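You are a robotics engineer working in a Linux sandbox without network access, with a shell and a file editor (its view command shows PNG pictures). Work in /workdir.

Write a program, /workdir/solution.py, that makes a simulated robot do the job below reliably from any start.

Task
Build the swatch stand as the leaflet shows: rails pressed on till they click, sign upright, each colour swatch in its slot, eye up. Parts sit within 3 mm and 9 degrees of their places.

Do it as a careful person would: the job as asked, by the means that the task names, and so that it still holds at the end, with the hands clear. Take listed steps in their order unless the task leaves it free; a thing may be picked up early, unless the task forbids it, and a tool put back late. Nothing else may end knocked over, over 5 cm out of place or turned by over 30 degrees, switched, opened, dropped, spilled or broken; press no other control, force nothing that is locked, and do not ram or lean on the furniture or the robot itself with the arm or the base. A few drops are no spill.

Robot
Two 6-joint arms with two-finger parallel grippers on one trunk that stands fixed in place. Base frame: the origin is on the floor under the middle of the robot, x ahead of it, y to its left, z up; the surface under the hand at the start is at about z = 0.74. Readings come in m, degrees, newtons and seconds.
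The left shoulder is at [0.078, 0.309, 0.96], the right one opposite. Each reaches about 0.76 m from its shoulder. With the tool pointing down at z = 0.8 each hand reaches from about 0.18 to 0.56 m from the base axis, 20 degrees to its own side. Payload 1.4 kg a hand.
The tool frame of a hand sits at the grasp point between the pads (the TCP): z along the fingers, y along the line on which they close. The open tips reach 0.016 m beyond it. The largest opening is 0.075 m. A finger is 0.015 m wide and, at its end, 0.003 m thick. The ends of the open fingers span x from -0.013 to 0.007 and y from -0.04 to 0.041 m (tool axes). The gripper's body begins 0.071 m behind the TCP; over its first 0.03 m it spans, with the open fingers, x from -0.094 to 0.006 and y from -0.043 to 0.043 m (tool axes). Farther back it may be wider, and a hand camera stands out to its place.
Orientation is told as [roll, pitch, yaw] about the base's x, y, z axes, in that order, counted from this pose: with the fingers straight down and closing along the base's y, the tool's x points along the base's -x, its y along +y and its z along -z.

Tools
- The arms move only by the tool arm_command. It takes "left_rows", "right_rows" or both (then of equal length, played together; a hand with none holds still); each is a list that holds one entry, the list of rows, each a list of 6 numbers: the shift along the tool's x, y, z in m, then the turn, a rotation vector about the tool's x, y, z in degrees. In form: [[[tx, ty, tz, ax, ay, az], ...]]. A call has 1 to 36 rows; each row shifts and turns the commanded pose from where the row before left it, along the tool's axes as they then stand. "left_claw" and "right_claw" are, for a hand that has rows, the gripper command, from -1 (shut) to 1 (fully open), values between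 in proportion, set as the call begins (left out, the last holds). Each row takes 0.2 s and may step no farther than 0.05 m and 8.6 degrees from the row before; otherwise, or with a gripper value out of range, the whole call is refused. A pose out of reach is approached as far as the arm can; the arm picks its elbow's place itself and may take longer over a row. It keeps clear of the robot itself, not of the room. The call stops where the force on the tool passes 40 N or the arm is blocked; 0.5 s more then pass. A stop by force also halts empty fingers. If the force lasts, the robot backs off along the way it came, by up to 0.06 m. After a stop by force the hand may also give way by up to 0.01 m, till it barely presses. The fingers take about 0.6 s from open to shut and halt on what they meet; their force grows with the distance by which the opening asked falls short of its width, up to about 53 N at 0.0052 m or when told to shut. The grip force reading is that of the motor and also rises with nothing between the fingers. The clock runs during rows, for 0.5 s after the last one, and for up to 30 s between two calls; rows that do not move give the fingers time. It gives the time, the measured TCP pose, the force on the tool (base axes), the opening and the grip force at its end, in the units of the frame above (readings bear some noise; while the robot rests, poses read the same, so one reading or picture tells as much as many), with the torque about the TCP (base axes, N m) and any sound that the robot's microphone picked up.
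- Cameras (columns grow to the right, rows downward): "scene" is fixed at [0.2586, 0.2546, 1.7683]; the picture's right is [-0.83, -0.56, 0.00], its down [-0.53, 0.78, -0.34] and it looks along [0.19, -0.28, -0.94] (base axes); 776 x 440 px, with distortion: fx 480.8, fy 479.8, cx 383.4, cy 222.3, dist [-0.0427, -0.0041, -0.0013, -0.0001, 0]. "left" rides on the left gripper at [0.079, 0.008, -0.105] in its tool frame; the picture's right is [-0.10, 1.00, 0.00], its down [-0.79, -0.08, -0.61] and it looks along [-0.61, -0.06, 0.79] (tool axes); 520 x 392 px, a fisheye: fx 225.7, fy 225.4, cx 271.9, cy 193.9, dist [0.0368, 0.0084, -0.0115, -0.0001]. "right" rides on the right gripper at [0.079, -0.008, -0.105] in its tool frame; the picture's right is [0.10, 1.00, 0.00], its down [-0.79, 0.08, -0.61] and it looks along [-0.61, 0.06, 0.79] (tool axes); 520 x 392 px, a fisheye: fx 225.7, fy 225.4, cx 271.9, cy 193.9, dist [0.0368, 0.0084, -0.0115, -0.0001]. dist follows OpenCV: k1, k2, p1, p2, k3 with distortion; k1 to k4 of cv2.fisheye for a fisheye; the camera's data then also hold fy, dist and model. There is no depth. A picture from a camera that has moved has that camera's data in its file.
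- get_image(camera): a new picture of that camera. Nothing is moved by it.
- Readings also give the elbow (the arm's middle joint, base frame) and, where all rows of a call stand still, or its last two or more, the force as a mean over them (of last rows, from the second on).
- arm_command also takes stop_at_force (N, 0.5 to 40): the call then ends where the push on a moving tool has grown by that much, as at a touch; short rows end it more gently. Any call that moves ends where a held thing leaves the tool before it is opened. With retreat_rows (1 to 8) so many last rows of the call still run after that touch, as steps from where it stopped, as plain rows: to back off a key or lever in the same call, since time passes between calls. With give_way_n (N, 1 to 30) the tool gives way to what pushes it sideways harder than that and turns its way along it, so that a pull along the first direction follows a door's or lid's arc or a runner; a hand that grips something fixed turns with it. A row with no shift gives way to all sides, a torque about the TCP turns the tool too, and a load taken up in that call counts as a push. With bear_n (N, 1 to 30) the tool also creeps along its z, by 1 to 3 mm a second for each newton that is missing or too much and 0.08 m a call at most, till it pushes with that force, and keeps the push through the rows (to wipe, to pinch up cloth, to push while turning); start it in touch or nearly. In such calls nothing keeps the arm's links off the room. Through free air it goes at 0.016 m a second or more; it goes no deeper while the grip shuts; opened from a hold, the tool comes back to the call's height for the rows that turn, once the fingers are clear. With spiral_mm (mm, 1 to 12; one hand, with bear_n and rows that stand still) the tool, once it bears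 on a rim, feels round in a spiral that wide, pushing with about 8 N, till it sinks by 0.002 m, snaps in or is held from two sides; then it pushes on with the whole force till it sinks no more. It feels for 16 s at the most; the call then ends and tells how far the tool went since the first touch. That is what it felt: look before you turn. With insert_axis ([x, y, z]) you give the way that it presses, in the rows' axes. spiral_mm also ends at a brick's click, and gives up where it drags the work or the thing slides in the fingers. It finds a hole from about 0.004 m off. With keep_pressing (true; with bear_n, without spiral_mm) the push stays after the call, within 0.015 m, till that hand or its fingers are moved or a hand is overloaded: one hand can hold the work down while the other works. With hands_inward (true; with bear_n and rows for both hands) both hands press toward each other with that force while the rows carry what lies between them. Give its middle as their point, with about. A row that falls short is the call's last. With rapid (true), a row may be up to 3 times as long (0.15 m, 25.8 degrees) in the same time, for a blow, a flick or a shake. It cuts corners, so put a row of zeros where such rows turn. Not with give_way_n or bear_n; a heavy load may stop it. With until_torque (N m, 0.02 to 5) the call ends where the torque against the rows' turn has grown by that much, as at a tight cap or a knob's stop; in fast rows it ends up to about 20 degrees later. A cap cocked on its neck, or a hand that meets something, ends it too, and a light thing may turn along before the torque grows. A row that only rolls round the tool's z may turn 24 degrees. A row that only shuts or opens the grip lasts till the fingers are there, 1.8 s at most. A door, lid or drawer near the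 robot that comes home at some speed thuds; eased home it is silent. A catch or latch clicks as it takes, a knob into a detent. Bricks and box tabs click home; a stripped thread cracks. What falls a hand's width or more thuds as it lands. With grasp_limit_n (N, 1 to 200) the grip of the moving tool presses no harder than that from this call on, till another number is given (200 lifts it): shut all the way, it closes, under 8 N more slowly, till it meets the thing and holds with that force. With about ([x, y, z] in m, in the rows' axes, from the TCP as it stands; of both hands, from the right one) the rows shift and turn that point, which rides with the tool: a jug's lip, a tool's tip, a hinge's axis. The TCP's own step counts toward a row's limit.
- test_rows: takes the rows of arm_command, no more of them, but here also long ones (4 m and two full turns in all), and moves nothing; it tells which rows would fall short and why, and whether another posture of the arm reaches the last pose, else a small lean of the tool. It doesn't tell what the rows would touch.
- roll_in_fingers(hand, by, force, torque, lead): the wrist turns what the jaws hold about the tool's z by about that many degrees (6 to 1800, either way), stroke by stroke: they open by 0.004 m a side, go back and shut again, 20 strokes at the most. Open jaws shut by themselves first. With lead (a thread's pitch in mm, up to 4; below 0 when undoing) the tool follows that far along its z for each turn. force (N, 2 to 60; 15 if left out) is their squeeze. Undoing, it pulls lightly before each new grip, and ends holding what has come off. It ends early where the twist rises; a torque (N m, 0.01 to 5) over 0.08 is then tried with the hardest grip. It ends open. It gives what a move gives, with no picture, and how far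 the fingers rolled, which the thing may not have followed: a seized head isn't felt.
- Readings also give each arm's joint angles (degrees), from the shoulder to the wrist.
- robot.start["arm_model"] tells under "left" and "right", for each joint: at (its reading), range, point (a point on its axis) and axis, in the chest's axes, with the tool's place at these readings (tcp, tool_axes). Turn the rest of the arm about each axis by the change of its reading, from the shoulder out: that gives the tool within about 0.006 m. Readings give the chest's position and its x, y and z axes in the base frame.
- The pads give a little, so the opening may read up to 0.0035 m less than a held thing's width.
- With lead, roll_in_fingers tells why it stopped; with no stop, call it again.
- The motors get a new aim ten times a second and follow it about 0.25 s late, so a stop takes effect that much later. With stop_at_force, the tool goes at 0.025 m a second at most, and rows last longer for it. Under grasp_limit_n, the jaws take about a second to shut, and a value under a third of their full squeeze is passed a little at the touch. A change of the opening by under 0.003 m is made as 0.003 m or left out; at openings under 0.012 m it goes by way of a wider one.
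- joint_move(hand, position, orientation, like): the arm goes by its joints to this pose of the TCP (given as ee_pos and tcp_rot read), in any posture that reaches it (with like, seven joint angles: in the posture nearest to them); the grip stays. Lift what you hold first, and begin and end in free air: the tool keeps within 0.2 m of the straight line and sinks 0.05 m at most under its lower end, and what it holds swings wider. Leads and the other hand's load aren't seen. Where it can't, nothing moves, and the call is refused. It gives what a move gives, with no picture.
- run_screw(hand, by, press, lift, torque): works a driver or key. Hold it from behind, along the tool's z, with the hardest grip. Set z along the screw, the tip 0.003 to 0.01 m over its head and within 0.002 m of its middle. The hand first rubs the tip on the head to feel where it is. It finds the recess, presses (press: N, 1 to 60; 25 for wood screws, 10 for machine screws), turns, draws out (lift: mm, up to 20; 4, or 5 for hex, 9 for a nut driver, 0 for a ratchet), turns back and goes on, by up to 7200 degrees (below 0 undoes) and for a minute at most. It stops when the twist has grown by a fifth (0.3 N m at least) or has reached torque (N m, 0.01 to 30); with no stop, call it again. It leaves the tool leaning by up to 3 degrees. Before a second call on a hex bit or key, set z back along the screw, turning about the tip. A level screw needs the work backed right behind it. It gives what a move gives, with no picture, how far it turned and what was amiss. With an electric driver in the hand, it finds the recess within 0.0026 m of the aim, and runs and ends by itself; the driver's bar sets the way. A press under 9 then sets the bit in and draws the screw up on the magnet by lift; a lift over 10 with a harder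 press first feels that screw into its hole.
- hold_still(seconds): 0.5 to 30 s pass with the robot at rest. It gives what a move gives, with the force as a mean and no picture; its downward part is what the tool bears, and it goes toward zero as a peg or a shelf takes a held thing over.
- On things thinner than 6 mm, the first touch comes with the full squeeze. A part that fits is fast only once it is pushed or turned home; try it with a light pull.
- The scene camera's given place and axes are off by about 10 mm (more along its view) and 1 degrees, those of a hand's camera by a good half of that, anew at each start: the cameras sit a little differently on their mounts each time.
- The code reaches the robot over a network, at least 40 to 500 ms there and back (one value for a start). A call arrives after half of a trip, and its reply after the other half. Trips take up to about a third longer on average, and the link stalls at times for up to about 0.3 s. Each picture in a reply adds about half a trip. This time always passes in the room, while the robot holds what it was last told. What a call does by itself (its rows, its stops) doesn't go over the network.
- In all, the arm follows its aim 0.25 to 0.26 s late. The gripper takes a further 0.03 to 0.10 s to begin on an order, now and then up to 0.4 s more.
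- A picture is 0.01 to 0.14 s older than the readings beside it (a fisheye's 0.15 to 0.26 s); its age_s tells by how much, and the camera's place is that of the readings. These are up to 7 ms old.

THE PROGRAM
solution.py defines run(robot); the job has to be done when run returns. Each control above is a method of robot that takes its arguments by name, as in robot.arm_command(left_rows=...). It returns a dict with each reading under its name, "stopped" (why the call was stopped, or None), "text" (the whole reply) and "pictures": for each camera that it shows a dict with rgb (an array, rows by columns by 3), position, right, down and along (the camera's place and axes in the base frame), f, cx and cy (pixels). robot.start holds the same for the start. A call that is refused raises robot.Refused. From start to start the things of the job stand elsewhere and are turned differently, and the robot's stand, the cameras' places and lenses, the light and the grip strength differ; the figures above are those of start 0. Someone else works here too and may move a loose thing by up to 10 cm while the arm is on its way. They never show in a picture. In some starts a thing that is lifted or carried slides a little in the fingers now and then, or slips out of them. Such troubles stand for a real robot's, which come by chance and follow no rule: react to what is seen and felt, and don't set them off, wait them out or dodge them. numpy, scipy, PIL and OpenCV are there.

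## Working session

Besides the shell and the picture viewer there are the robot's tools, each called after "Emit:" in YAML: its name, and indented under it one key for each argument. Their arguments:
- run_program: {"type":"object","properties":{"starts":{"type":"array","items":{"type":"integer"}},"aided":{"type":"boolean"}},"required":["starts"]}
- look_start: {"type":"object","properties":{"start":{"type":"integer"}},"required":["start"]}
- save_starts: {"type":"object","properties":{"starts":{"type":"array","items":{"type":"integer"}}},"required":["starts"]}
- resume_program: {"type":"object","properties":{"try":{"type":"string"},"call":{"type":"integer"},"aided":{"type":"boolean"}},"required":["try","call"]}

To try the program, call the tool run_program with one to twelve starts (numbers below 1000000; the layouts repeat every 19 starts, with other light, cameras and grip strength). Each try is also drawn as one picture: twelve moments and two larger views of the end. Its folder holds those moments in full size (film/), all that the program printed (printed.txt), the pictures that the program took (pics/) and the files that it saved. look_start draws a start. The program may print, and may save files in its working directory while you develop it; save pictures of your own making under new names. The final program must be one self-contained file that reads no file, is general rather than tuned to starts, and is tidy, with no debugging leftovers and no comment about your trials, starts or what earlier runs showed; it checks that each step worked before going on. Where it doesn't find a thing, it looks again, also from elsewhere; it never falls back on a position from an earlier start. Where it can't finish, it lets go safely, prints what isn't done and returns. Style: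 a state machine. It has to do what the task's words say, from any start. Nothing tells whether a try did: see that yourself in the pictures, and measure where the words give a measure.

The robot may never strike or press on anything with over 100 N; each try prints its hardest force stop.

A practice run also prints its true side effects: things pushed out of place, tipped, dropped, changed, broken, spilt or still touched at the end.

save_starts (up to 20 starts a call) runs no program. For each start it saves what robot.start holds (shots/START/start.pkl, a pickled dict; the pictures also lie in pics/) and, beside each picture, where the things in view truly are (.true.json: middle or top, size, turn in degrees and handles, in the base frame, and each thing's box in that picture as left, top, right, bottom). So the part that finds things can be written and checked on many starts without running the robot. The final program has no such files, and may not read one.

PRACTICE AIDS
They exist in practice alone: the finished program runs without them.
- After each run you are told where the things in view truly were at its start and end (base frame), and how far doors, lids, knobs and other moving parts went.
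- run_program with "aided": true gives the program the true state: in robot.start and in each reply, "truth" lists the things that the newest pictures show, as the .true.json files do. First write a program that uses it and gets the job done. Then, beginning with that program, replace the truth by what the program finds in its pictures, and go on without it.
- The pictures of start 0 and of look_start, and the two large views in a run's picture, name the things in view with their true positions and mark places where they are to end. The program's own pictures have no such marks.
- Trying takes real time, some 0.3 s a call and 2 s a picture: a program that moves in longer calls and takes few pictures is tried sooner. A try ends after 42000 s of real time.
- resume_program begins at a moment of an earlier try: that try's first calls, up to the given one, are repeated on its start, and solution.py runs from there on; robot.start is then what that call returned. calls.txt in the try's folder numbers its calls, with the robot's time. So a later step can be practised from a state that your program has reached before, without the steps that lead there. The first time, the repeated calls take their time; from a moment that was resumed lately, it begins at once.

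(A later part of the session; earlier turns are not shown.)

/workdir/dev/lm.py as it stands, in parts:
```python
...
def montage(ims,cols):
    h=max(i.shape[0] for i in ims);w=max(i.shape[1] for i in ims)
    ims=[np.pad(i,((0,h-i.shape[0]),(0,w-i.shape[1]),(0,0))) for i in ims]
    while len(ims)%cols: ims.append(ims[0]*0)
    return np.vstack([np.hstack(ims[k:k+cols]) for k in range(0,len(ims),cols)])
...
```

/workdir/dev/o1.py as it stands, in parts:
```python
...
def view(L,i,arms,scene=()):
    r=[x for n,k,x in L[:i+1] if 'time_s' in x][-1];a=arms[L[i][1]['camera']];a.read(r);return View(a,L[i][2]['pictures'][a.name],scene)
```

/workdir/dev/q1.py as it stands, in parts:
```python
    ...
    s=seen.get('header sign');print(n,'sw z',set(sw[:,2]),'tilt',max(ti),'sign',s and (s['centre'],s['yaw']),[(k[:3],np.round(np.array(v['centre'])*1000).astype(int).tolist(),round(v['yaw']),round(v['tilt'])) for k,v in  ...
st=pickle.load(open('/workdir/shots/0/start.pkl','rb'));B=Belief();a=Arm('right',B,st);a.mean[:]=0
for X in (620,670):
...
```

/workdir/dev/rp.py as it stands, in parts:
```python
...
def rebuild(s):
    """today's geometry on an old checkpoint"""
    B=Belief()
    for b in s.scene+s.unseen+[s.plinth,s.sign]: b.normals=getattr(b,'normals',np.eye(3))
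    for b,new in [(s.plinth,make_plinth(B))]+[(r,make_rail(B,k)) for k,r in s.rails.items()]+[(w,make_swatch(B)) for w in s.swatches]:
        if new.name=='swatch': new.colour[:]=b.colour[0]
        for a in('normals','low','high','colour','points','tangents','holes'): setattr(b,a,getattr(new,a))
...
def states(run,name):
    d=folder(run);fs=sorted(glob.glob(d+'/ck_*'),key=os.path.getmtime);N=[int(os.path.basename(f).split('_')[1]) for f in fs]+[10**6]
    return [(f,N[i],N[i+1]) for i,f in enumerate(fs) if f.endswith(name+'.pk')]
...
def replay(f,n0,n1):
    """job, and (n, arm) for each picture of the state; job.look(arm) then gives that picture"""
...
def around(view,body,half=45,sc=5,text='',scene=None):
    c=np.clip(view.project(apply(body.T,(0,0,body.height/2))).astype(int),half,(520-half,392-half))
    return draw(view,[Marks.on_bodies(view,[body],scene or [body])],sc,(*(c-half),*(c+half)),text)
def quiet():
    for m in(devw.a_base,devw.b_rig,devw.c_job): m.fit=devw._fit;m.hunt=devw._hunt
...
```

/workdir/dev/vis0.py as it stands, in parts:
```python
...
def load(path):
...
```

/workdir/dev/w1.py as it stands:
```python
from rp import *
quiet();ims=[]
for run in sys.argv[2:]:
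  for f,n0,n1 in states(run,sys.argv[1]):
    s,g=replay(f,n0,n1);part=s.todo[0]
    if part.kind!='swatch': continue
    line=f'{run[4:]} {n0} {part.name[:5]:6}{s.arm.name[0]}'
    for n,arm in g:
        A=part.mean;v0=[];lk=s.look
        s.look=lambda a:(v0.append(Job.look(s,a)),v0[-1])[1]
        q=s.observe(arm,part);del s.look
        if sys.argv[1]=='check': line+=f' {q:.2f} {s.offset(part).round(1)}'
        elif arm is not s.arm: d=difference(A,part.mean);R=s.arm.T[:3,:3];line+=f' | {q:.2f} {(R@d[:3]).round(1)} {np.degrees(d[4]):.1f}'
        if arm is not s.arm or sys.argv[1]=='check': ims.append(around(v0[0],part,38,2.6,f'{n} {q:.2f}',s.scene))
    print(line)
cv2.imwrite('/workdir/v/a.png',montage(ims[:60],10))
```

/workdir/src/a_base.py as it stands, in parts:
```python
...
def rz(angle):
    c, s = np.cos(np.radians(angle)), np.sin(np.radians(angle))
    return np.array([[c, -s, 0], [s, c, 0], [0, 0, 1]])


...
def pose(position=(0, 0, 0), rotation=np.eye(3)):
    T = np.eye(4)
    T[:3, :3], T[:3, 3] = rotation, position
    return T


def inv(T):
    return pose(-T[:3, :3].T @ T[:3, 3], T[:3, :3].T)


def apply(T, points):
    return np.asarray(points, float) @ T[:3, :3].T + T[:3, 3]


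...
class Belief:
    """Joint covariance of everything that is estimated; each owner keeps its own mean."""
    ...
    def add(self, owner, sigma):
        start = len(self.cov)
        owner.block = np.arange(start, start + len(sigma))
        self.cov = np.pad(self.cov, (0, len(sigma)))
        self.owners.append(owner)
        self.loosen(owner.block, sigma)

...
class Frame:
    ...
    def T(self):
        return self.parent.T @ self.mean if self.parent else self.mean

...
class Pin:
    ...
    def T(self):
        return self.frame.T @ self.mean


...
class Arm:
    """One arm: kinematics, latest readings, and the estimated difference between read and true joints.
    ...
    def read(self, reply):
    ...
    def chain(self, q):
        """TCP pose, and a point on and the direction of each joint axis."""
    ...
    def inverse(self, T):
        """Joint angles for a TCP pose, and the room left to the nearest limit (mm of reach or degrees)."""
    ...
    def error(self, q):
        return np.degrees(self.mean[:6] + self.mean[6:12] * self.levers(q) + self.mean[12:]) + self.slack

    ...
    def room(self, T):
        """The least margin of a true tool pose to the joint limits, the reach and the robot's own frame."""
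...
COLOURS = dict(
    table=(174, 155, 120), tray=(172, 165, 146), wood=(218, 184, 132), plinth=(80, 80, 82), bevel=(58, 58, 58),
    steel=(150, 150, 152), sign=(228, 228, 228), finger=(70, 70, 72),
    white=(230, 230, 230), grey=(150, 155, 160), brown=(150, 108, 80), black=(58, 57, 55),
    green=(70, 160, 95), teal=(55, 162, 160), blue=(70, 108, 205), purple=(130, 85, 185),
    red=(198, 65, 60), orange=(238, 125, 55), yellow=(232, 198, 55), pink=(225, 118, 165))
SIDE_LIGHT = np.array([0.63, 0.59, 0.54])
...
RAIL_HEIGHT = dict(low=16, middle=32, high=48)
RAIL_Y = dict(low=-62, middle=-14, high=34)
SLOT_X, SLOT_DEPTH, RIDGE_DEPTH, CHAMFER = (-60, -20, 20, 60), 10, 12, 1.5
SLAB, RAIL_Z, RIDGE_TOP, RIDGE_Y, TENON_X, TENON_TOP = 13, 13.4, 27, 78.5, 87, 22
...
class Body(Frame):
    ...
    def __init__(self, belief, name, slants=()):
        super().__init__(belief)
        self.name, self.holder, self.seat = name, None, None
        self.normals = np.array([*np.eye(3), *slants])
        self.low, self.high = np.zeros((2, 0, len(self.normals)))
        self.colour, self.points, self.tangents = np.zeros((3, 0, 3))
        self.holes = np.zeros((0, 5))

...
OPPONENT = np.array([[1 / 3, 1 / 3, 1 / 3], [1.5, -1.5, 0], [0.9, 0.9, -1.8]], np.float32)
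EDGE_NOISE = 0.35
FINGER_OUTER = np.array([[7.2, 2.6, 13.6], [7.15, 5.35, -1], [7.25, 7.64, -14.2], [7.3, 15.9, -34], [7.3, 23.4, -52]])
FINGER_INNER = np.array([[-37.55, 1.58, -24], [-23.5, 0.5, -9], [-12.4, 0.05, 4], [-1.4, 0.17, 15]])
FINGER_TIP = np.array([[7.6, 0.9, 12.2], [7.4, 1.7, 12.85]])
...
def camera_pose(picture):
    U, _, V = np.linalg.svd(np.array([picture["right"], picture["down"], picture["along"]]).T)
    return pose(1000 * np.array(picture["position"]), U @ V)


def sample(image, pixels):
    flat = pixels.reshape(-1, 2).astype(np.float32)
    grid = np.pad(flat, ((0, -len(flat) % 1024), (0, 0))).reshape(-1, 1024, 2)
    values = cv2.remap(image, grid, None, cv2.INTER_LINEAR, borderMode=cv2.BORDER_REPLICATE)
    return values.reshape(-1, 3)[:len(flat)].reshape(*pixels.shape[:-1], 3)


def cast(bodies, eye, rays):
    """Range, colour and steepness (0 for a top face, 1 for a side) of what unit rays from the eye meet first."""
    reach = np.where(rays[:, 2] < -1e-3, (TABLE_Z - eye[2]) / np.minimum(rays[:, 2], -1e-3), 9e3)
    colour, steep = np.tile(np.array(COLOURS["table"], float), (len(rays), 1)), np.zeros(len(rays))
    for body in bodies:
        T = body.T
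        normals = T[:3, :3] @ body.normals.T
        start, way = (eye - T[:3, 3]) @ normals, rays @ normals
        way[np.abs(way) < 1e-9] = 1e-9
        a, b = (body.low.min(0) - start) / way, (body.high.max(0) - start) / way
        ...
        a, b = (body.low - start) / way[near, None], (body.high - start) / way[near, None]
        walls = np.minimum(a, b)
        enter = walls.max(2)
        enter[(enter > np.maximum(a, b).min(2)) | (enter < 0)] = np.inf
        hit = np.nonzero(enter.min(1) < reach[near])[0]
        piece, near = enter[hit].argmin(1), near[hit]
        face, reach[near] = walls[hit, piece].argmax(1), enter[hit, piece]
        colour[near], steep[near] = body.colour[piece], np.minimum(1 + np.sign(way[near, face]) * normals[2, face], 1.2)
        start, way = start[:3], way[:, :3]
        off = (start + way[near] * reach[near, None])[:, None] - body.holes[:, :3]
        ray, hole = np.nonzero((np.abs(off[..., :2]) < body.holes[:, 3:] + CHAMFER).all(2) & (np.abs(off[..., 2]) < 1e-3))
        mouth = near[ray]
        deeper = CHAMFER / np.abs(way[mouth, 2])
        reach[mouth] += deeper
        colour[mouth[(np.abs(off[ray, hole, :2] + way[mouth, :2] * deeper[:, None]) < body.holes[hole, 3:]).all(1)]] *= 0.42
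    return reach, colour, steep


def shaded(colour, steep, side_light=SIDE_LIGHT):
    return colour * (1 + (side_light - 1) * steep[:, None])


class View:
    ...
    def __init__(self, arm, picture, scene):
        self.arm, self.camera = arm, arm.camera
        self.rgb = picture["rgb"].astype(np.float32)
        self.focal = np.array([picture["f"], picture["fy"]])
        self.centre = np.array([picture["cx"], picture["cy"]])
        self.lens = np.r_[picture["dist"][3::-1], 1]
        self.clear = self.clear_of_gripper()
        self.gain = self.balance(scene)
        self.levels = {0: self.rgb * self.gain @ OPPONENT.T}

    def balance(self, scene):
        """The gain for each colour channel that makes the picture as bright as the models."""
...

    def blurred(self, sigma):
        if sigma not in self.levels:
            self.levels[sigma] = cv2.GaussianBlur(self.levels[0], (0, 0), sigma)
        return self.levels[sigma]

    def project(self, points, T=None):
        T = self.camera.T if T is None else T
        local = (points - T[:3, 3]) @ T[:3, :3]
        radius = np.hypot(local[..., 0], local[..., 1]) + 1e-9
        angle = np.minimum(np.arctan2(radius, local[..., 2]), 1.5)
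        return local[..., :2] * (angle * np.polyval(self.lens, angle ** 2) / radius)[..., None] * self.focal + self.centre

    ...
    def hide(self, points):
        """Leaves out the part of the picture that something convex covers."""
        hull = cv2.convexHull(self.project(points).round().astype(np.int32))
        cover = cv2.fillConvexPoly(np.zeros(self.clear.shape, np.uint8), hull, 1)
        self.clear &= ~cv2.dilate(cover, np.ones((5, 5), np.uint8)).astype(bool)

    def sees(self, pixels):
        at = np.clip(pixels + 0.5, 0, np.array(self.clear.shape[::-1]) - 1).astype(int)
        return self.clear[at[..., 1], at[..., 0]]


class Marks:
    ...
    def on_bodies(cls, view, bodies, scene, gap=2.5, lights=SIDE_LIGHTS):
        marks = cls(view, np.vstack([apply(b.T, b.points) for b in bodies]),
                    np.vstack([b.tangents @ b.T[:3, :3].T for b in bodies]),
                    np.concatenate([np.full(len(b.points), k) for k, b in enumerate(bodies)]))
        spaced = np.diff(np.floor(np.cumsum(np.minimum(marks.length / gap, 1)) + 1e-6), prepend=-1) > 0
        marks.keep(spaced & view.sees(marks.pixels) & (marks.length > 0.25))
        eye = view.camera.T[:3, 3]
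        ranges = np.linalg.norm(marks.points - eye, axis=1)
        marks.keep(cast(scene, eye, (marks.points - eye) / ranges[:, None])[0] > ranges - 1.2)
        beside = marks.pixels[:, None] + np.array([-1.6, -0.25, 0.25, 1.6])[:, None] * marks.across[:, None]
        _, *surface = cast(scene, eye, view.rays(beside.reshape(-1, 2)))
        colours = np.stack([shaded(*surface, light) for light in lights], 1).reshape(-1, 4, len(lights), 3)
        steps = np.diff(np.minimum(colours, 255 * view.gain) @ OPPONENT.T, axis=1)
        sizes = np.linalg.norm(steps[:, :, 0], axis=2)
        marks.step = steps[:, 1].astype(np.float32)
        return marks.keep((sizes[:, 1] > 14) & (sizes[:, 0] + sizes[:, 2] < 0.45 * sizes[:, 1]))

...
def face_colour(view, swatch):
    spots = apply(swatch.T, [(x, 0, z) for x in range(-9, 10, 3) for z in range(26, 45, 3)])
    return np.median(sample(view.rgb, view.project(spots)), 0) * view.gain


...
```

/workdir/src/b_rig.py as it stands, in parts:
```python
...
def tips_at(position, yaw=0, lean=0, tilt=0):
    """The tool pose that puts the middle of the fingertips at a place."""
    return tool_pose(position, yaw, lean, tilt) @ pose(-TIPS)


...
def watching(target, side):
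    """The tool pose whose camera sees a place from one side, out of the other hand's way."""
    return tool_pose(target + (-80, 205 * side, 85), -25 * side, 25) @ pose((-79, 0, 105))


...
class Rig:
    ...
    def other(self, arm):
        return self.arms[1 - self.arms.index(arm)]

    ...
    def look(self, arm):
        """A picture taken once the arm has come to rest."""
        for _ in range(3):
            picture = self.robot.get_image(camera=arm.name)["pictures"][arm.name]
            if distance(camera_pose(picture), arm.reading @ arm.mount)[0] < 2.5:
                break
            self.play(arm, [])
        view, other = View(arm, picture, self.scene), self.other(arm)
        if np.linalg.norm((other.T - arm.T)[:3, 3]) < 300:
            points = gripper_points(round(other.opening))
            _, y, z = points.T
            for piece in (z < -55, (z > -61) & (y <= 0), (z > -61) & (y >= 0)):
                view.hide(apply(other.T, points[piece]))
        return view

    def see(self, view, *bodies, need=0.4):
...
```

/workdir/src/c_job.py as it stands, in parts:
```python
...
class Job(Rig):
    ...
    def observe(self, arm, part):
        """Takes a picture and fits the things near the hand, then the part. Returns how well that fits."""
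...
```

View /workdir/v/a.png

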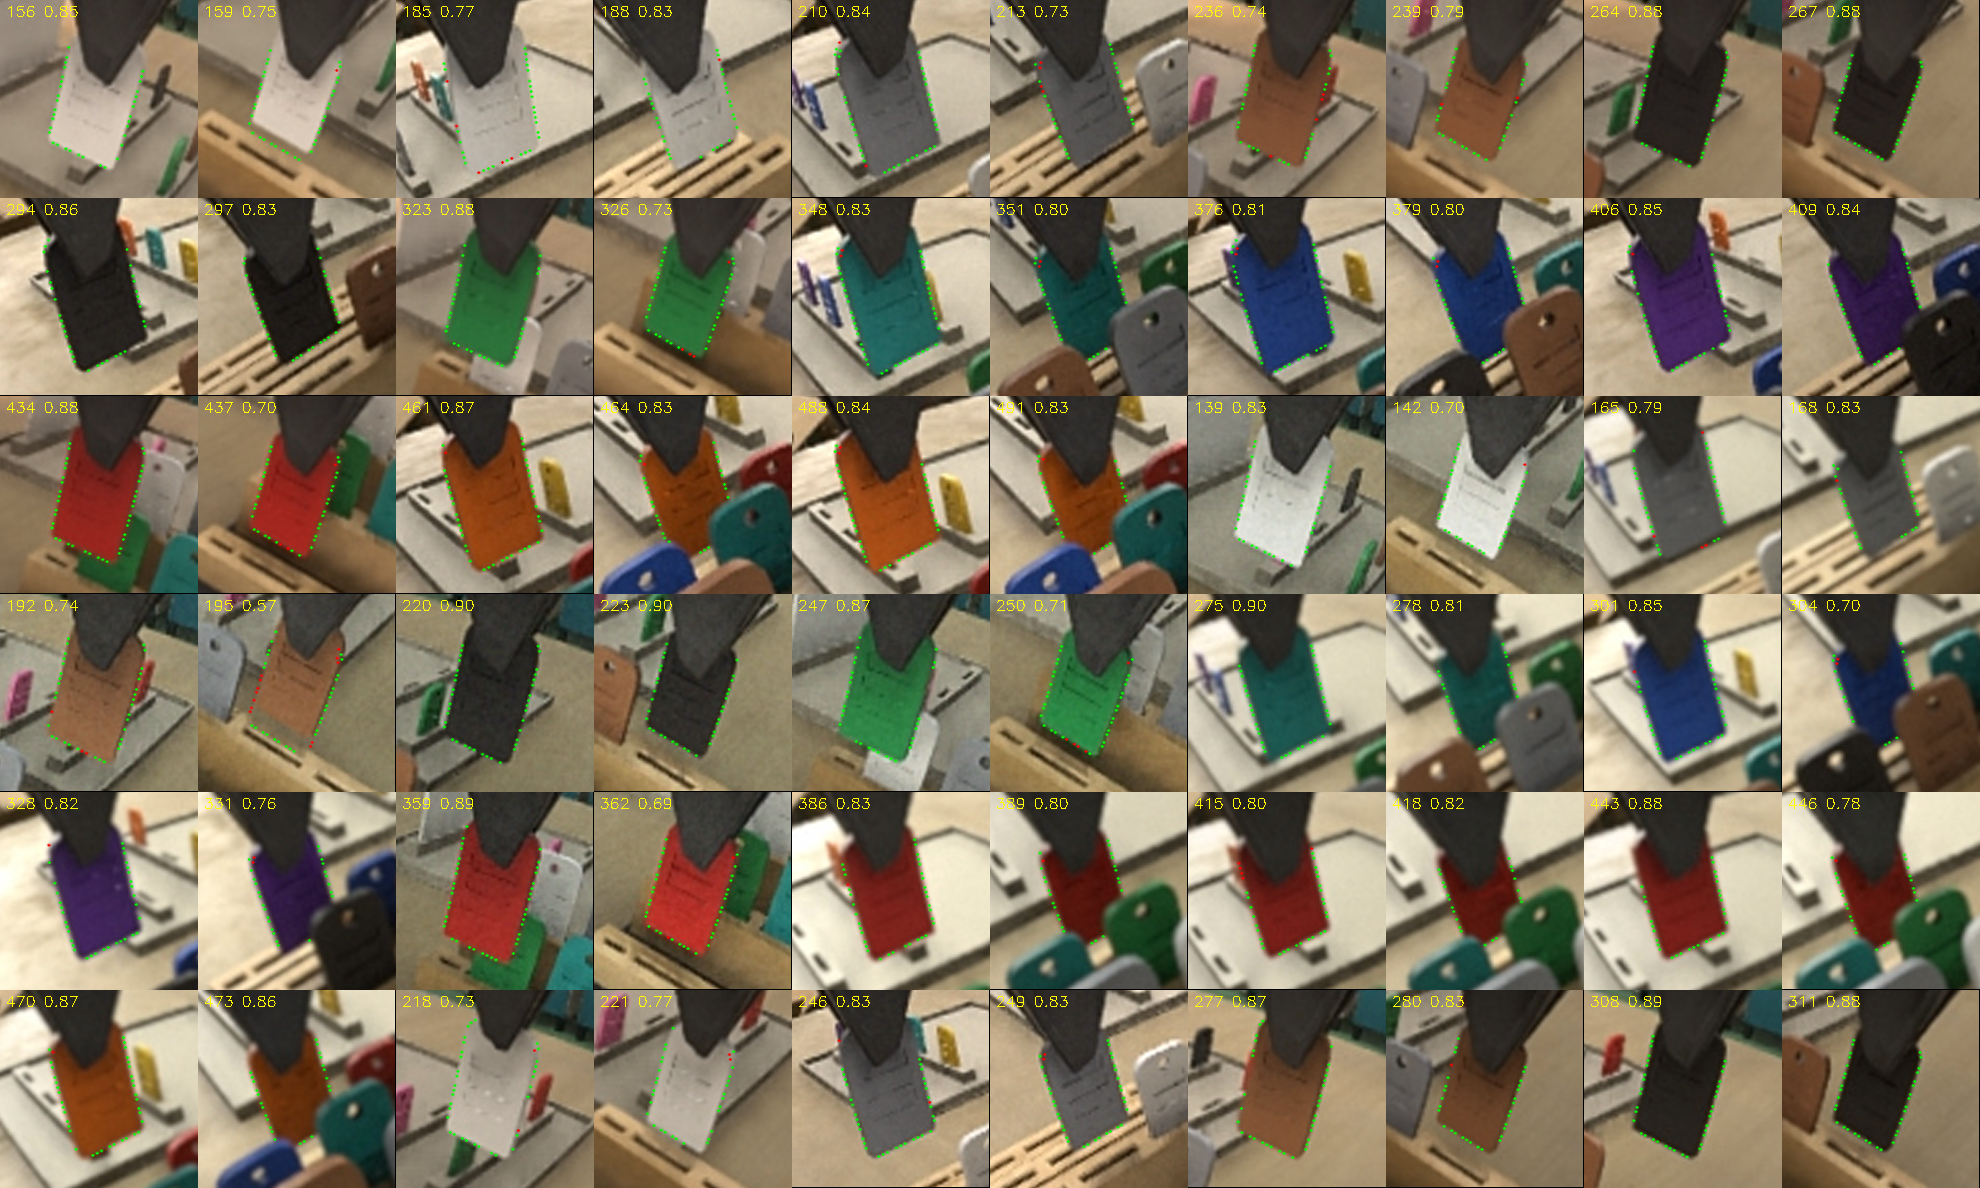

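```bash
cd /workdir; python3 - <<'E'
s=open('src/a_base.py').read()
s=s.replace('''def cast(bodies, eye, rays):
    """Range, colour and steepness (0 for a top face, 1 for a side) of what unit rays from the eye meet first."""''','''def cast(bodies, eye, rays, tints=()):
    """Range, colour and steepness (0 for a top face, 1 for a side) of what unit rays from the eye meet first.
    A body with a tint shows that colour all over."""''')
s=s.replace('''        start, way = start[:3], way[:, :3]
''','''        if body in tints:
            colour[near], steep[near] = tints[body], 0
        start, way = start[:3], way[:, :3]
''')
s=s.replace('''        self.levels = {0: self.rgb * self.gain @ OPPONENT.T}
''','''        self.levels = {0: self.rgb * self.gain @ OPPONENT.T}
        self.tints = {}
''')
s=s.replace('''    def blurred(self, sigma):''','''    def face_colour(self, swatch, scene):
        """The colour of a swatch's face, if enough of it shows."""
        eye, spots = self.camera.T[:3, 3], apply(swatch.T, FACE_SPOTS)
        ranges = np.linalg.norm(spots - eye, axis=1)
        rays, pixels = (spots - eye) / ranges[:, None], self.project(spots)
        slant = np.abs(rays @ swatch.T[:3, 1])
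        shows = self.sees(pixels) & (slant > ranges / 600) & (cast(scene, eye, rays)[0] > ranges - 3 / (slant + 1e-6))
        return np.median(sample(self.rgb, pixels[shows]), 0) * self.gain if shows.sum() >= 8 else None

    def take_tints(self, swatches, scene):
        """Notes how the swatches look in this light, where that suits their own colours."""
        for swatch in swatches:
            colour = self.face_colour(swatch, scene)
            if colour is not None and colour_gap(colour, swatch.colour[0]) < 1:
                self.tints[swatch] = colour
            else:
                self.tints.pop(swatch, None)

    def blurred(self, sigma):''')
s=s.replace('''def shaded(''','''def colour_gap(seen, own):
    """How unlike its own colour a surface looks, below 1 for what light and shade can do."""
    seen, own = (np.log(np.add(rgb, 20)) @ OPPONENT.T for rgb in (seen, own))
    return np.linalg.norm((seen - own - (-0.35, 0.03, 0.1)) / (0.75, 0.25, 0.3) / (1, *[1 + np.hypot(*own[1:])] * 2), axis=-1)


def shaded(''')
s=s.replace("view.rays(beside.reshape(-1, 2)))","view.rays(beside.reshape(-1, 2)), view.tints)")
s=s.replace("EDGE_NOISE = 0.35\n","EDGE_NOISE = 0.35\nFACE_SPOTS = np.array(list(product((-9, -3, 3, 9), (0,), range(5, 46, 5))))\n")
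open('src/a_base.py','w').write(s)
s=open('src/b_rig.py').read()
s=s.replace('''                view.hide(apply(other.T, points[piece]))
''','''                view.hide(apply(other.T, points[piece]))
        view.take_tints([body for body in self.scene if body.kind == "swatch"], self.scene)
''')
open('src/b_rig.py','w').write(s)
s=open('src/a_base.py').read()
s=s.replace("self.name, self.holder, self.seat = name, None, None","self.name, self.kind, self.holder, self.seat = name, name, None, None")
open('src/a_base.py','w').write(s)
s=open('dev/rp.py').read()
s=s.replace("b.normals=getattr(b,'normals',np.eye(3))","b.normals=getattr(b,'normals',np.eye(3));b.kind=getattr(b,'kind',b.name)")
open('dev/rp.py','w').write(s)
E
cat > dev/w2.py <<'E'
from rp import *
quiet();D={}
for run in sys.argv[1:]:
 for st in('carry','check','pick'):
  for f,n0,n1 in states(run,st):
    s,g=replay(f,n0,n1)
    for n,arm in g:
        v=s.look(arm)
        for w in s.swatches:
            c=v.face_colour(w,s.scene)
            if c is not None: D.setdefault(w.name,[]).append([*(np.log(c+20)@OPPONENT.T-np.log(w.colour[0]+20)@OPPONENT.T),colour_gap(c,w.colour[0])])
        if st=='pick': break
for k,v in D.items():
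    v=np.array(v);print(f'{k[:6]:7}',len(v),np.percentile(v,(2,50,98),axis=0).T.round(2).tolist(),'table',[round(float(colour_gap(np.array(COLOURS[t])*l,COLOURS[k.split()[0]])),1) for t in('table','tray','wood','plinth') for l in (1,.7)])
E
cd dev; OMP_NUM_THREADS=1 python3 w2.py 019_start17 019_start0 019_start4
```

```text
green   133 [[-0.76, -0.61, -0.16], [-0.28, 0.17, 0.65], [0.04, 0.14, 0.34], [0.13, 0.49, 1.33]] table [2.5, 2.3, 2.3, 2.1, 2.7, 2.6, 2.0, 2.0]
white   157 [[-0.67, -0.35, 0.05], [0.02, 0.05, 0.09], [0.08, 0.14, 0.24], [0.05, 0.29, 0.61]] table [1.4, 1.4, 0.4, 0.6, 2.1, 2.0, 0.9, 1.2]
pink s  118 [[-0.69, -0.56, -0.44], [-0.15, 0.0, 0.08], [0.12, 0.17, 0.28], [0.19, 0.32, 0.65]] table [1.8, 1.7, 1.9, 1.8, 1.8, 1.7, 2.0, 2.1]
grey s  151 [[-0.72, -0.44, -0.06], [0.01, 0.06, 0.1], [0.04, 0.12, 0.21], [0.07, 0.31, 0.61]] table [1.6, 1.5, 0.8, 0.7, 2.3, 2.1, 0.3, 0.7]
blue s  107 [[-0.9, -0.52, -0.06], [-0.15, 0.11, 0.34], [-0.14, 0.18, 0.58], [0.14, 0.43, 0.99]] table [2.7, 2.6, 2.4, 2.2, 3.0, 2.9, 1.8, 1.9]
yellow  108 [[-0.62, -0.49, -0.3], [0.05, 0.1, 0.13], [-0.35, -0.02, 0.26], [0.14, 0.27, 0.6]] table [1.9, 1.8, 2.2, 2.1, 1.8, 1.7, 2.4, 2.5]
teal s  114 [[-0.81, -0.48, -0.08], [-0.18, 0.29, 0.67], [-0.05, 0.25, 0.53], [0.12, 0.56, 1.29]] table [2.9, 2.8, 2.6, 2.5, 3.1, 3.0, 2.2, 2.2]
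brown   163 [[-0.75, -0.43, 0.01], [-0.04, 0.05, 0.13], [-0.02, 0.15, 0.24], [0.08, 0.31, 0.58]] table [1.2, 1.0, 1.6, 1.5, 1.1, 0.8, 1.8, 1.8]
red sw  63 [[-0.75, -0.54, -0.13], [-0.4, -0.1, 0.26], [-0.04, 0.13, 0.36], [0.1, 0.42, 0.77]] table [2.3, 2.1, 2.5, 2.4, 2.2, 2.0, 2.5, 2.5]
black   110 [[-0.55, -0.43, -0.1], [0.04, 0.1, 0.17], [-0.06, 0.16, 0.36], [0.16, 0.39, 0.93]] table [1.9, 1.5, 1.6, 1.2, 2.4, 2.1, 1.0, 0.8]
orange  23 [[-0.74, -0.43, -0.22], [-0.01, 0.05, 0.14], [-0.31, 0.1, 0.71], [0.13, 0.28, 0.71]] table [1.9, 1.9, 2.3, 2.2, 1.8, 1.7, 2.4, 2.5]
purple  46 [[-0.85, -0.44, -0.14], [-0.05, 0.09, 0.18], [-0.11, 0.05, 0.3], [0.08, 0.35, 0.74]] table [2.3, 2.2, 2.1, 2.0, 2.6, 2.5, 1.7, 1.7]
```

```bash
cd /workdir; sed -i 's/(-0.35, 0.03, 0.1)/(-0.42, 0.07, 0.12)/; s/\[1 + np.hypot(\*own\[1:\])\]/[1 + 1.5 * np.hypot(*own[1:])]/' src/a_base.py; cd dev; (OMP_NUM_THREADS=1 python3 w1.py carry 019_start17 019_start0 019_start4 | cut -c6- > /tmp/c.txt; cp ../v/a.png ../v/b.png; OMP_NUM_THREADS=1 python3 w1.py check 019_start17 019_start0 019_start4 > /tmp/k.txt); cat /tmp/c.txt; cut -c6- /tmp/k.txt
```

```text
17 153 white r | 0.89 [ 0.  -0.  -0.6] 0.5 | 0.88 [ 0.  -0.  -0.1] 0.2
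17 182 white l | 0.45 [-2.7 -0.3 -0.6] 6.3 | 0.58 [0.  0.  0.2] -0.4
17 207 grey  l | 0.69 [-0.2  0.   0.2] -0.4 | 0.71 [ 0.1  0.  -0.2] 0.2
17 232 brown r | 0.80 [ 0.1 -0.  -0.3] 0.2 | 0.85 [-0.  -0.   0.1] 0.0
17 260 black r | 0.87 [ 0.2 -0.  -0.2] -0.1 | 0.87 [ 0.1 -0.  -0.2] 0.0
17 291 black l | 0.85 [-0.5  0.   0.4] -0.0 | 0.82 [ 0.2  0.1 -0.2] -0.1
17 319 green r | 0.87 [-0.4 -0.  -0.3] 0.1 | 0.87 [ 0.1 -0.  -0.3] -0.3
17 345 teal  l | 0.78 [ 0.5  0.  -0.5] -0.4 | 0.84 [ 0.2  0.  -0.2] -0.0
17 373 blue  l | 0.79 [ 0.3  0.  -0.6] -0.0 | 0.79 [ 0.2  0.  -0.1] 0.0
17 403 purpl l | 0.73 [ 0.6  0.  -0.5] -0.2 | 0.76 [ 0.2  0.  -0.1] -0.1
17 430 red s r | 0.89 [-0.4 -0.  -1.2] -0.2 | 0.89 [-0.  -0.  -0.1] -0.4
17 458 orang l | 0.79 [ 0.4  0.  -0.3] -0.0 | 0.85 [ 0.2  0.  -0.1] -0.2
17 485 orang l | 0.74 [-0.5 -0.   3.3] -1.4 | 0.83 [0.1 0.  0.1] -0.2
0 136 white r | 0.88 [ 0.  -0.  -0.7] 0.3 | 0.87 [ 0.2 -0.  -0.3] -0.1
0 162 grey  l | 0.83 [ 0.4  0.  -0.8] 0.1 | 0.74 [ 0.3  0.  -0.1] -0.1
0 188 brown r | 0.78 [-0.1  0.  -0.4] 0.1 | 0.75 [-0.  -0.   0.1] -0.1
0 216 black r | 0.89 [ 0.4 -0.  -0.2] -0.1 | 0.89 [ 0.1 -0.  -0.2] -0.1
0 243 green r | 0.86 [-0.1 -0.   0. ] -0.0 | 0.86 [ 0.2 -0.  -0.3] -0.3
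0 272 teal  l | 0.75 [ 0.7  0.1 -1.1] -0.4 | 0.82 [ 0.3  0.  -0.1] -0.2
0 298 blue  l | 0.77 [ 0.9  0.  -0.6] -0.3 | 0.77 [ 0.3  0.  -0.6] 0.0
0 325 purpl l | 0.77 [ 1.1  0.  -0.6] 0.1 | 0.79 [ 0.3  0.  -0.2] -0.2
0 355 red s r | 0.89 [-0.1 -0.  -0.6] 0.1 | 0.90 [-0.  -0.  -0.1] -0.2
0 383 red s l | 0.76 [0.7 0.  0.2] -0.4 | 0.84 [ 0.3 -0.  -0.3] -0.1
0 412 red s l | 0.72 [ 0.2 -0.   3. ] -0.6 | 0.82 [ 0.1  0.  -0.2] -0.0
0 440 red s l | 0.75 [-0.2  0.   2.8] -0.3 | 0.83 [ 0.1  0.  -0.2] 0.3
0 467 orang l | 0.76 [ 0.6  0.1 -0.9] -0.2 | 0.83 [ 0.4  0.  -0.1] -0.4
4 215 white r | 0.54 [ 1.2  0.  -1.1] -0.3 | 0.67 [ 0.2  0.  -0.4] 0.2
4 243 grey  l | 0.74 [-0.7 -0.  -1. ] -0.4 | 0.76 [-0.2  0.   0. ] 0.0
4 274 brown r | 0.86 [ 0.9  0.  -1.1] 0.2 | 0.81 [ 0.  -0.  -0.1] 0.2
4 304 black r | 0.88 [ 0.1 -0.  -0.8] 0.0 | 0.88 [ 0.  -0.  -0.4] 0.1
4 333 green r | 0.86 [ 0.5 -0.  -1.3] 0.1 | 0.83 [ 0.1  0.  -0.4] -0.1
4 362 teal  l | 0.84 [-0.  -0.  -1.4] -0.3 | 0.82 [ 0.   0.  -0.2] 0.0
4 391 blue  l | 0.82 [ 0.4 -0.  -0.3] -0.3 | 0.78 [ 0.2 -0.  -0.2] -0.0
4 417 purpl l | 0.79 [ 0.6  0.  -0.1] 0.2 | 0.76 [ 0.3  0.  -0.1] -0.2
4 450 red s r | 0.88 [ 0.3 -0.1 -1.2] -0.3 | 0.87 [ 0.4  0.  -0.7] -0.0
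4 480 red s l | 0.45 [-6.3  0.2  7.9] 21.1 | 0.45 [-0.8  0.   0.2] 2.9
4 500 red s l | 0.50 [ 0.2 -0.  -0.1] -0.1 | 0.43 [ 0.  0. -0.] -0.1
4 522 red s l | 0.44 [ 0.2 -0.  -0.3] -0.3 | 0.45 [ 0.1 -0.   0. ] -0.2
17 167 white r 0.86 [-0.8 -0.1  9.3  5.  -3.3  0.3]
17 195 white l 0.77 [ 0.1  0.  -0.1 -0.  -0.  -0. ]
17 220 grey  l 0.61 [ 0.2  0.   0.7  0.   0.2 -0.1]
17 247 brown r 0.69 [ 0.  -0.  -0.9  0.2 -0.   0.3]
17 277 black r
17 307 black l 0.77 [ 0.1  0.  -0.6  0.1 -0.   0.2]
17 333 green r 0.82 [-0.1 -0.  -2.1 -1.7 -0.6  0.6]
17 361 teal  l 0.82 [-0.3  0.  -1.9 -2.2 -0.7 -0.6]
17 389 blue  l 0.82 [-0.4 -0.  -1.4 -1.5 -0.5 -0.6]
17 418 purpl l 0.76 [-0.4 -0.1 -1.  -1.  -0.6  0.1]
17 446 red s r 0.63 [-0.2 -0.1 -0.6  0.1 -0.3 -0.2]
17 471 orang l 0.77 [-0.6  0.  -1.5 -0.6 -1.1 -1.4]
17 499 orang l 0.76 [-0.2  0.1 -1.  -0.1 -0.9 -1.2]
0 150 white r 0.82 [-0.3 -0.2  0.2 -0.3  0.3  0.7]
0 176 grey  l 0.59 [0.1 0.  1.3 1.4 0.  0.3]
0 203 brown r 0.68 [ 0.2  0.1 -0.4 -1.1  0.1  0.4]
0 230 black r 0.00 [-0.  0.  0.  0.  0.  0.]
0 260 green r 0.83 [-0.2 -0.  -3.  -1.4 -0.4 -0.9]
0 285 teal  l 0.81 [-0.5 -0.1 -1.7  1.1 -0.6 -0.9]
0 311 blue  l 0.85 [-0.4  0.1 -1.5 -6.5 -0.6 -0.9]
0 341 purpl l 0.78 [-0.5 -0.1 -1.8 -1.2 -0.5 -0.5]
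0 369 red s r 0.61 [-0.2 -0.  -1.7 -0.6 -0.6 -0.8]
0 399 red s l 0.86 [-1.  -0.2 -2.5 -1.4 -0.8 -1.2]
0 425 red s l 0.84 [-0.5 -0.1 -2.2 -0.6 -0.6 -0.7]
0 455 red s l 0.86 [-0.5 -0.1 -1.9 -0.6 -0.3 -1.1]
0 483 orang l 0.81 [-0.5 -0.1 -0.8  0.  -0.5 -0.9]
4 230 white r 0.76 [ 0.1  0.  -0.3 -0.1  0.3 -0.3]
4 257 grey  l 0.51 [ 0.2  0.  -0.3 -0.4  0.1  0.5]
4 290 brown r 0.63 [ 0.3  0.1 -0.4 -0.3  0.   0.1]
4 319 black r 0.54 [ 0.1  0.1 -0.6  0.6 -0.2 -0.4]
4 347 green r 0.81 [ 0.1 -0.  -0.5  2.9  0.2 -0.3]
4 378 teal  l 0.81 [ 0.2  0.1 -0.6 -0.4 -0.3 -0.5]
4 405 blue  l 0.82 [-0.  -0.  -0.8 -0.8 -0.2  0.1]
4 431 purpl l 0.72 [-0.3 -0.  -0.5 -1.  -0.8 -0.2]
4 467 red s r 0.00 [ 0. -0. -0.  0.  0.  0.]
```

```bash
cd /workdir; python3 - <<'E'
s=open('src/a_base.py').read()
s=s.replace("colour[near], steep[near] = tints[body], 0\n","colour[near], steep[near] = tints[body] * 2 / (1 + SIDE_LIGHT), 0.5\n")
open('src/a_base.py','w').write(s)
E
cd dev; OMP_NUM_THREADS=1 python3 w1.py carry 019_start17 019_start0 019_start4 | cut -c6- | grep -E "white|grey|brown"
cat > q5.py <<'E'
from rp import *
ims=[]
for n in (0,4,9,13):
    st=pickle.load(open(f'/workdir/shots/{n}/start.pkl','rb'));p=st['pictures']['scene'];T=camera_pose(p);im=p['rgb'][:,:,::-1].copy()
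    def pr(P):
        l=apply(inv(T),P);return cv2.projectPoints(l,np.zeros(3),np.zeros(3),np.array([[p['f'],0,p['cx']],[0,p['fy'],p['cy']],[0,0,1.]]),np.array(p['dist']))[0][:,0]
    for x in (150,200,250,300):
        cv2.polylines(im,[pr([(x,y,740) for y in range(-600,601,50)]).astype(np.int32)],False,(0,0,255) if x==200 else (255,255,0),1)
    ims.append(im)
cv2.imwrite('/workdir/v/a.png',montage(ims,2))
B=Belief();arms=[Arm(h,B,st) for h in('left','right')]
for X in (335,355,375):
  for Y in (-40,-14,10,42):
    P=pose((X,Y,740),rz(180));o=[]
    for a in arms:
      for lean in (20,30):
        r=[a.room(tips_at(apply(P,(x,RAIL_Y[k],RAIL_Z+RAIL_HEIGHT[k]-10+36+h)),0,lean)) for k in RAIL_Y for x in SLOT_X for h in(0,65)]
        o.append(min(r))
    o+=[min(a.room(tips_at(apply(P,(0,RAIL_Y[k],RAIL_Z+4+h)),0,20)) for k in RAIL_Y for h in(0,65)) for a in arms]
    o+=[min(arms[1].room(tips_at(apply(P,(0,RIDGE_Y,15+112+h)),0,20,t)) for h in(0,65)) for t in (-26,26)]
    print(X,Y,np.round(o))
E
python3 q5.py
```

```text
17 153 white r | 0.91 [ 0.  -0.  -0.6] 0.5 | 0.90 [ 0.  -0.  -0.1] 0.2
17 182 white l | 0.46 [-2.4 -0.1 -1.5] 5.4 | 0.76 [-0.2  0.   0.6] 0.2
17 207 grey  l | 0.78 [-0.2  0.   0.2] -0.4 | 0.75 [ 0.1  0.  -0.2] 0.1
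17 232 brown r | 0.84 [ 0.1 -0.  -0.3] 0.3 | 0.89 [-0.  -0.   0.1] -0.0
0 136 white r | 0.89 [ 0.  -0.  -0.7] 0.2 | 0.87 [ 0.2 -0.  -0.3] -0.1
0 162 grey  l | 0.85 [ 0.4  0.  -0.9] -0.1 | 0.79 [ 0.2  0.  -0.2] 0.0
0 188 brown r | 0.83 [-0.2  0.  -0.3] 0.1 | 0.86 [ 0.  -0.   0.1] -0.1
4 215 white r | 0.83 [ 1.3 -0.  -1.3] -0.6 | 0.86 [ 0.1  0.  -0.5] 0.6
4 243 grey  l | 0.78 [-0.7 -0.  -1. ] -0.5 | 0.81 [-0.2  0.   0. ] 0.1
4 274 brown r | 0.90 [ 1.  -0.  -1.2] 0.3 | 0.87 [ 0.  -0.  -0.1] 0.1
335 -40 [12. -9. 12. -8. 24. 24. 15. 42.]
335 -14 [12. -9. 12. -8. 24. 24. 11. 44.]
335 10 [12. -9. 13. -8. 24. 24.  7. 46.]
335 42 [12. -9. 13. -8. 24. 24.  1. 50.]
355 -40 [12. -9. 12. -8. 39. 44. 15. 46.]
355 -14 [12. -9. 12. -8. 43. 43. 11. 48.]
355 10 [12. -9. 13. -8. 44. 40.  7. 50.]
355 42 [12. -9.  2. -8. 44. 33.  0. 54.]
375 -40 [ 1. -8. 12. -8. 38. 46. 15. 51.]
375 -14 [12. -9. 12. -8. 42. 42. 10. 52.]
375 10 [12. -9. 13. -8. 46. 38.  6. 55.]
375 42 [ 12.  -9. -10.  -8.  50.  31.  -2.  56.]
```

View /workdir/v/a.png

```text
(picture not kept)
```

```bash
cd /workdir/dev; cat > q5.py <<'E'
from rp import *
quiet()
st=pickle.load(open(f'/workdir/shots/0/start.pkl','rb'))
B=Belief();arms=[Arm(h,B,st) for h in('left','right')]
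def reach(a,T):
    q,r=a.inverse(T);return min(r,a.inverse(a.chain(q-a.error(q))[0])[1])
for X in (320,340,360):
  for Y in (-40,-14,10,42):
    P=pose((X,Y,740),rz(180));o=[]
    for a in arms:
        o.append(min(reach(a,tips_at(apply(P,(x,RAIL_Y[k],RAIL_Z+RAIL_HEIGHT[k]-10+36+h)),0,20)) for k in RAIL_Y for x in SLOT_X for h in(0,65)))
    o+=[min(a.room(tips_at(apply(P,(0,RAIL_Y[k],RAIL_Z+4+h)),0,20)) for k in RAIL_Y for h in(0,65)) for a in arms]
    o+=[min(a.room(watching(apply(P,(x,RAIL_Y[k],RAIL_Z+RAIL_HEIGHT[k]+75)),a.side)) for k in RAIL_Y for x in SLOT_X) for a in arms]
    o+=[min(arms[1].room(tips_at(apply(P,(0,RIDGE_Y,15+112+h)),0,20,t)) for h in(0,65)) for t in (-26,26)]
    print(X,Y,np.round(o))
f,n0,n1=[x for x in states('019_start17','carry') if x[1]==182][0]
s,g=replay(f,n0,n1);part=s.todo[0];n,arm=next(g);v=s.look(arm);ims=[around(v,part,45,5,'prior',s.scene)];print(v.tints.get(part),v.gain)
s.observe(arm,part);ims.append(around(v,part,45,5,'fit',s.scene));cv2.imwrite('/workdir/v/a.png',montage(ims,2))
E
python3 q5.py
```

```text
320 -40 [23. 38.  9.  9. 33. 35. 15. 39.]
320 -14 [28. 34.  9.  9. 31. 37. 11. 41.]
320 10 [31. 30.  9.  9. 30. 38.  7. 43.]
320 42 [35. 21.  9.  9. 29. 42.  2. 47.]
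340 -40 [20. 37. 29. 29. 37. 39. 15. 43.]
340 -14 [25. 32. 29. 29. 35. 40. 11. 45.]
340 10 [30. 28. 29. 29. 33. 42.  7. 47.]
340 42 [34. 10. 29. 29. 32. 45.  1. 51.]
360 -40 [10. 34. 39. 47. 40. 42. 15. 47.]
360 -14 [23. 30. 43. 43. 38. 43. 11. 49.]
360 10 [27. 22. 47. 39. 37. 45.  7. 51.]
360 42 [32. -1. 49. 33. 36. 48. -0. 55.]
[201.61 198.5  188.28] [1.14 1.17 1.21]
```

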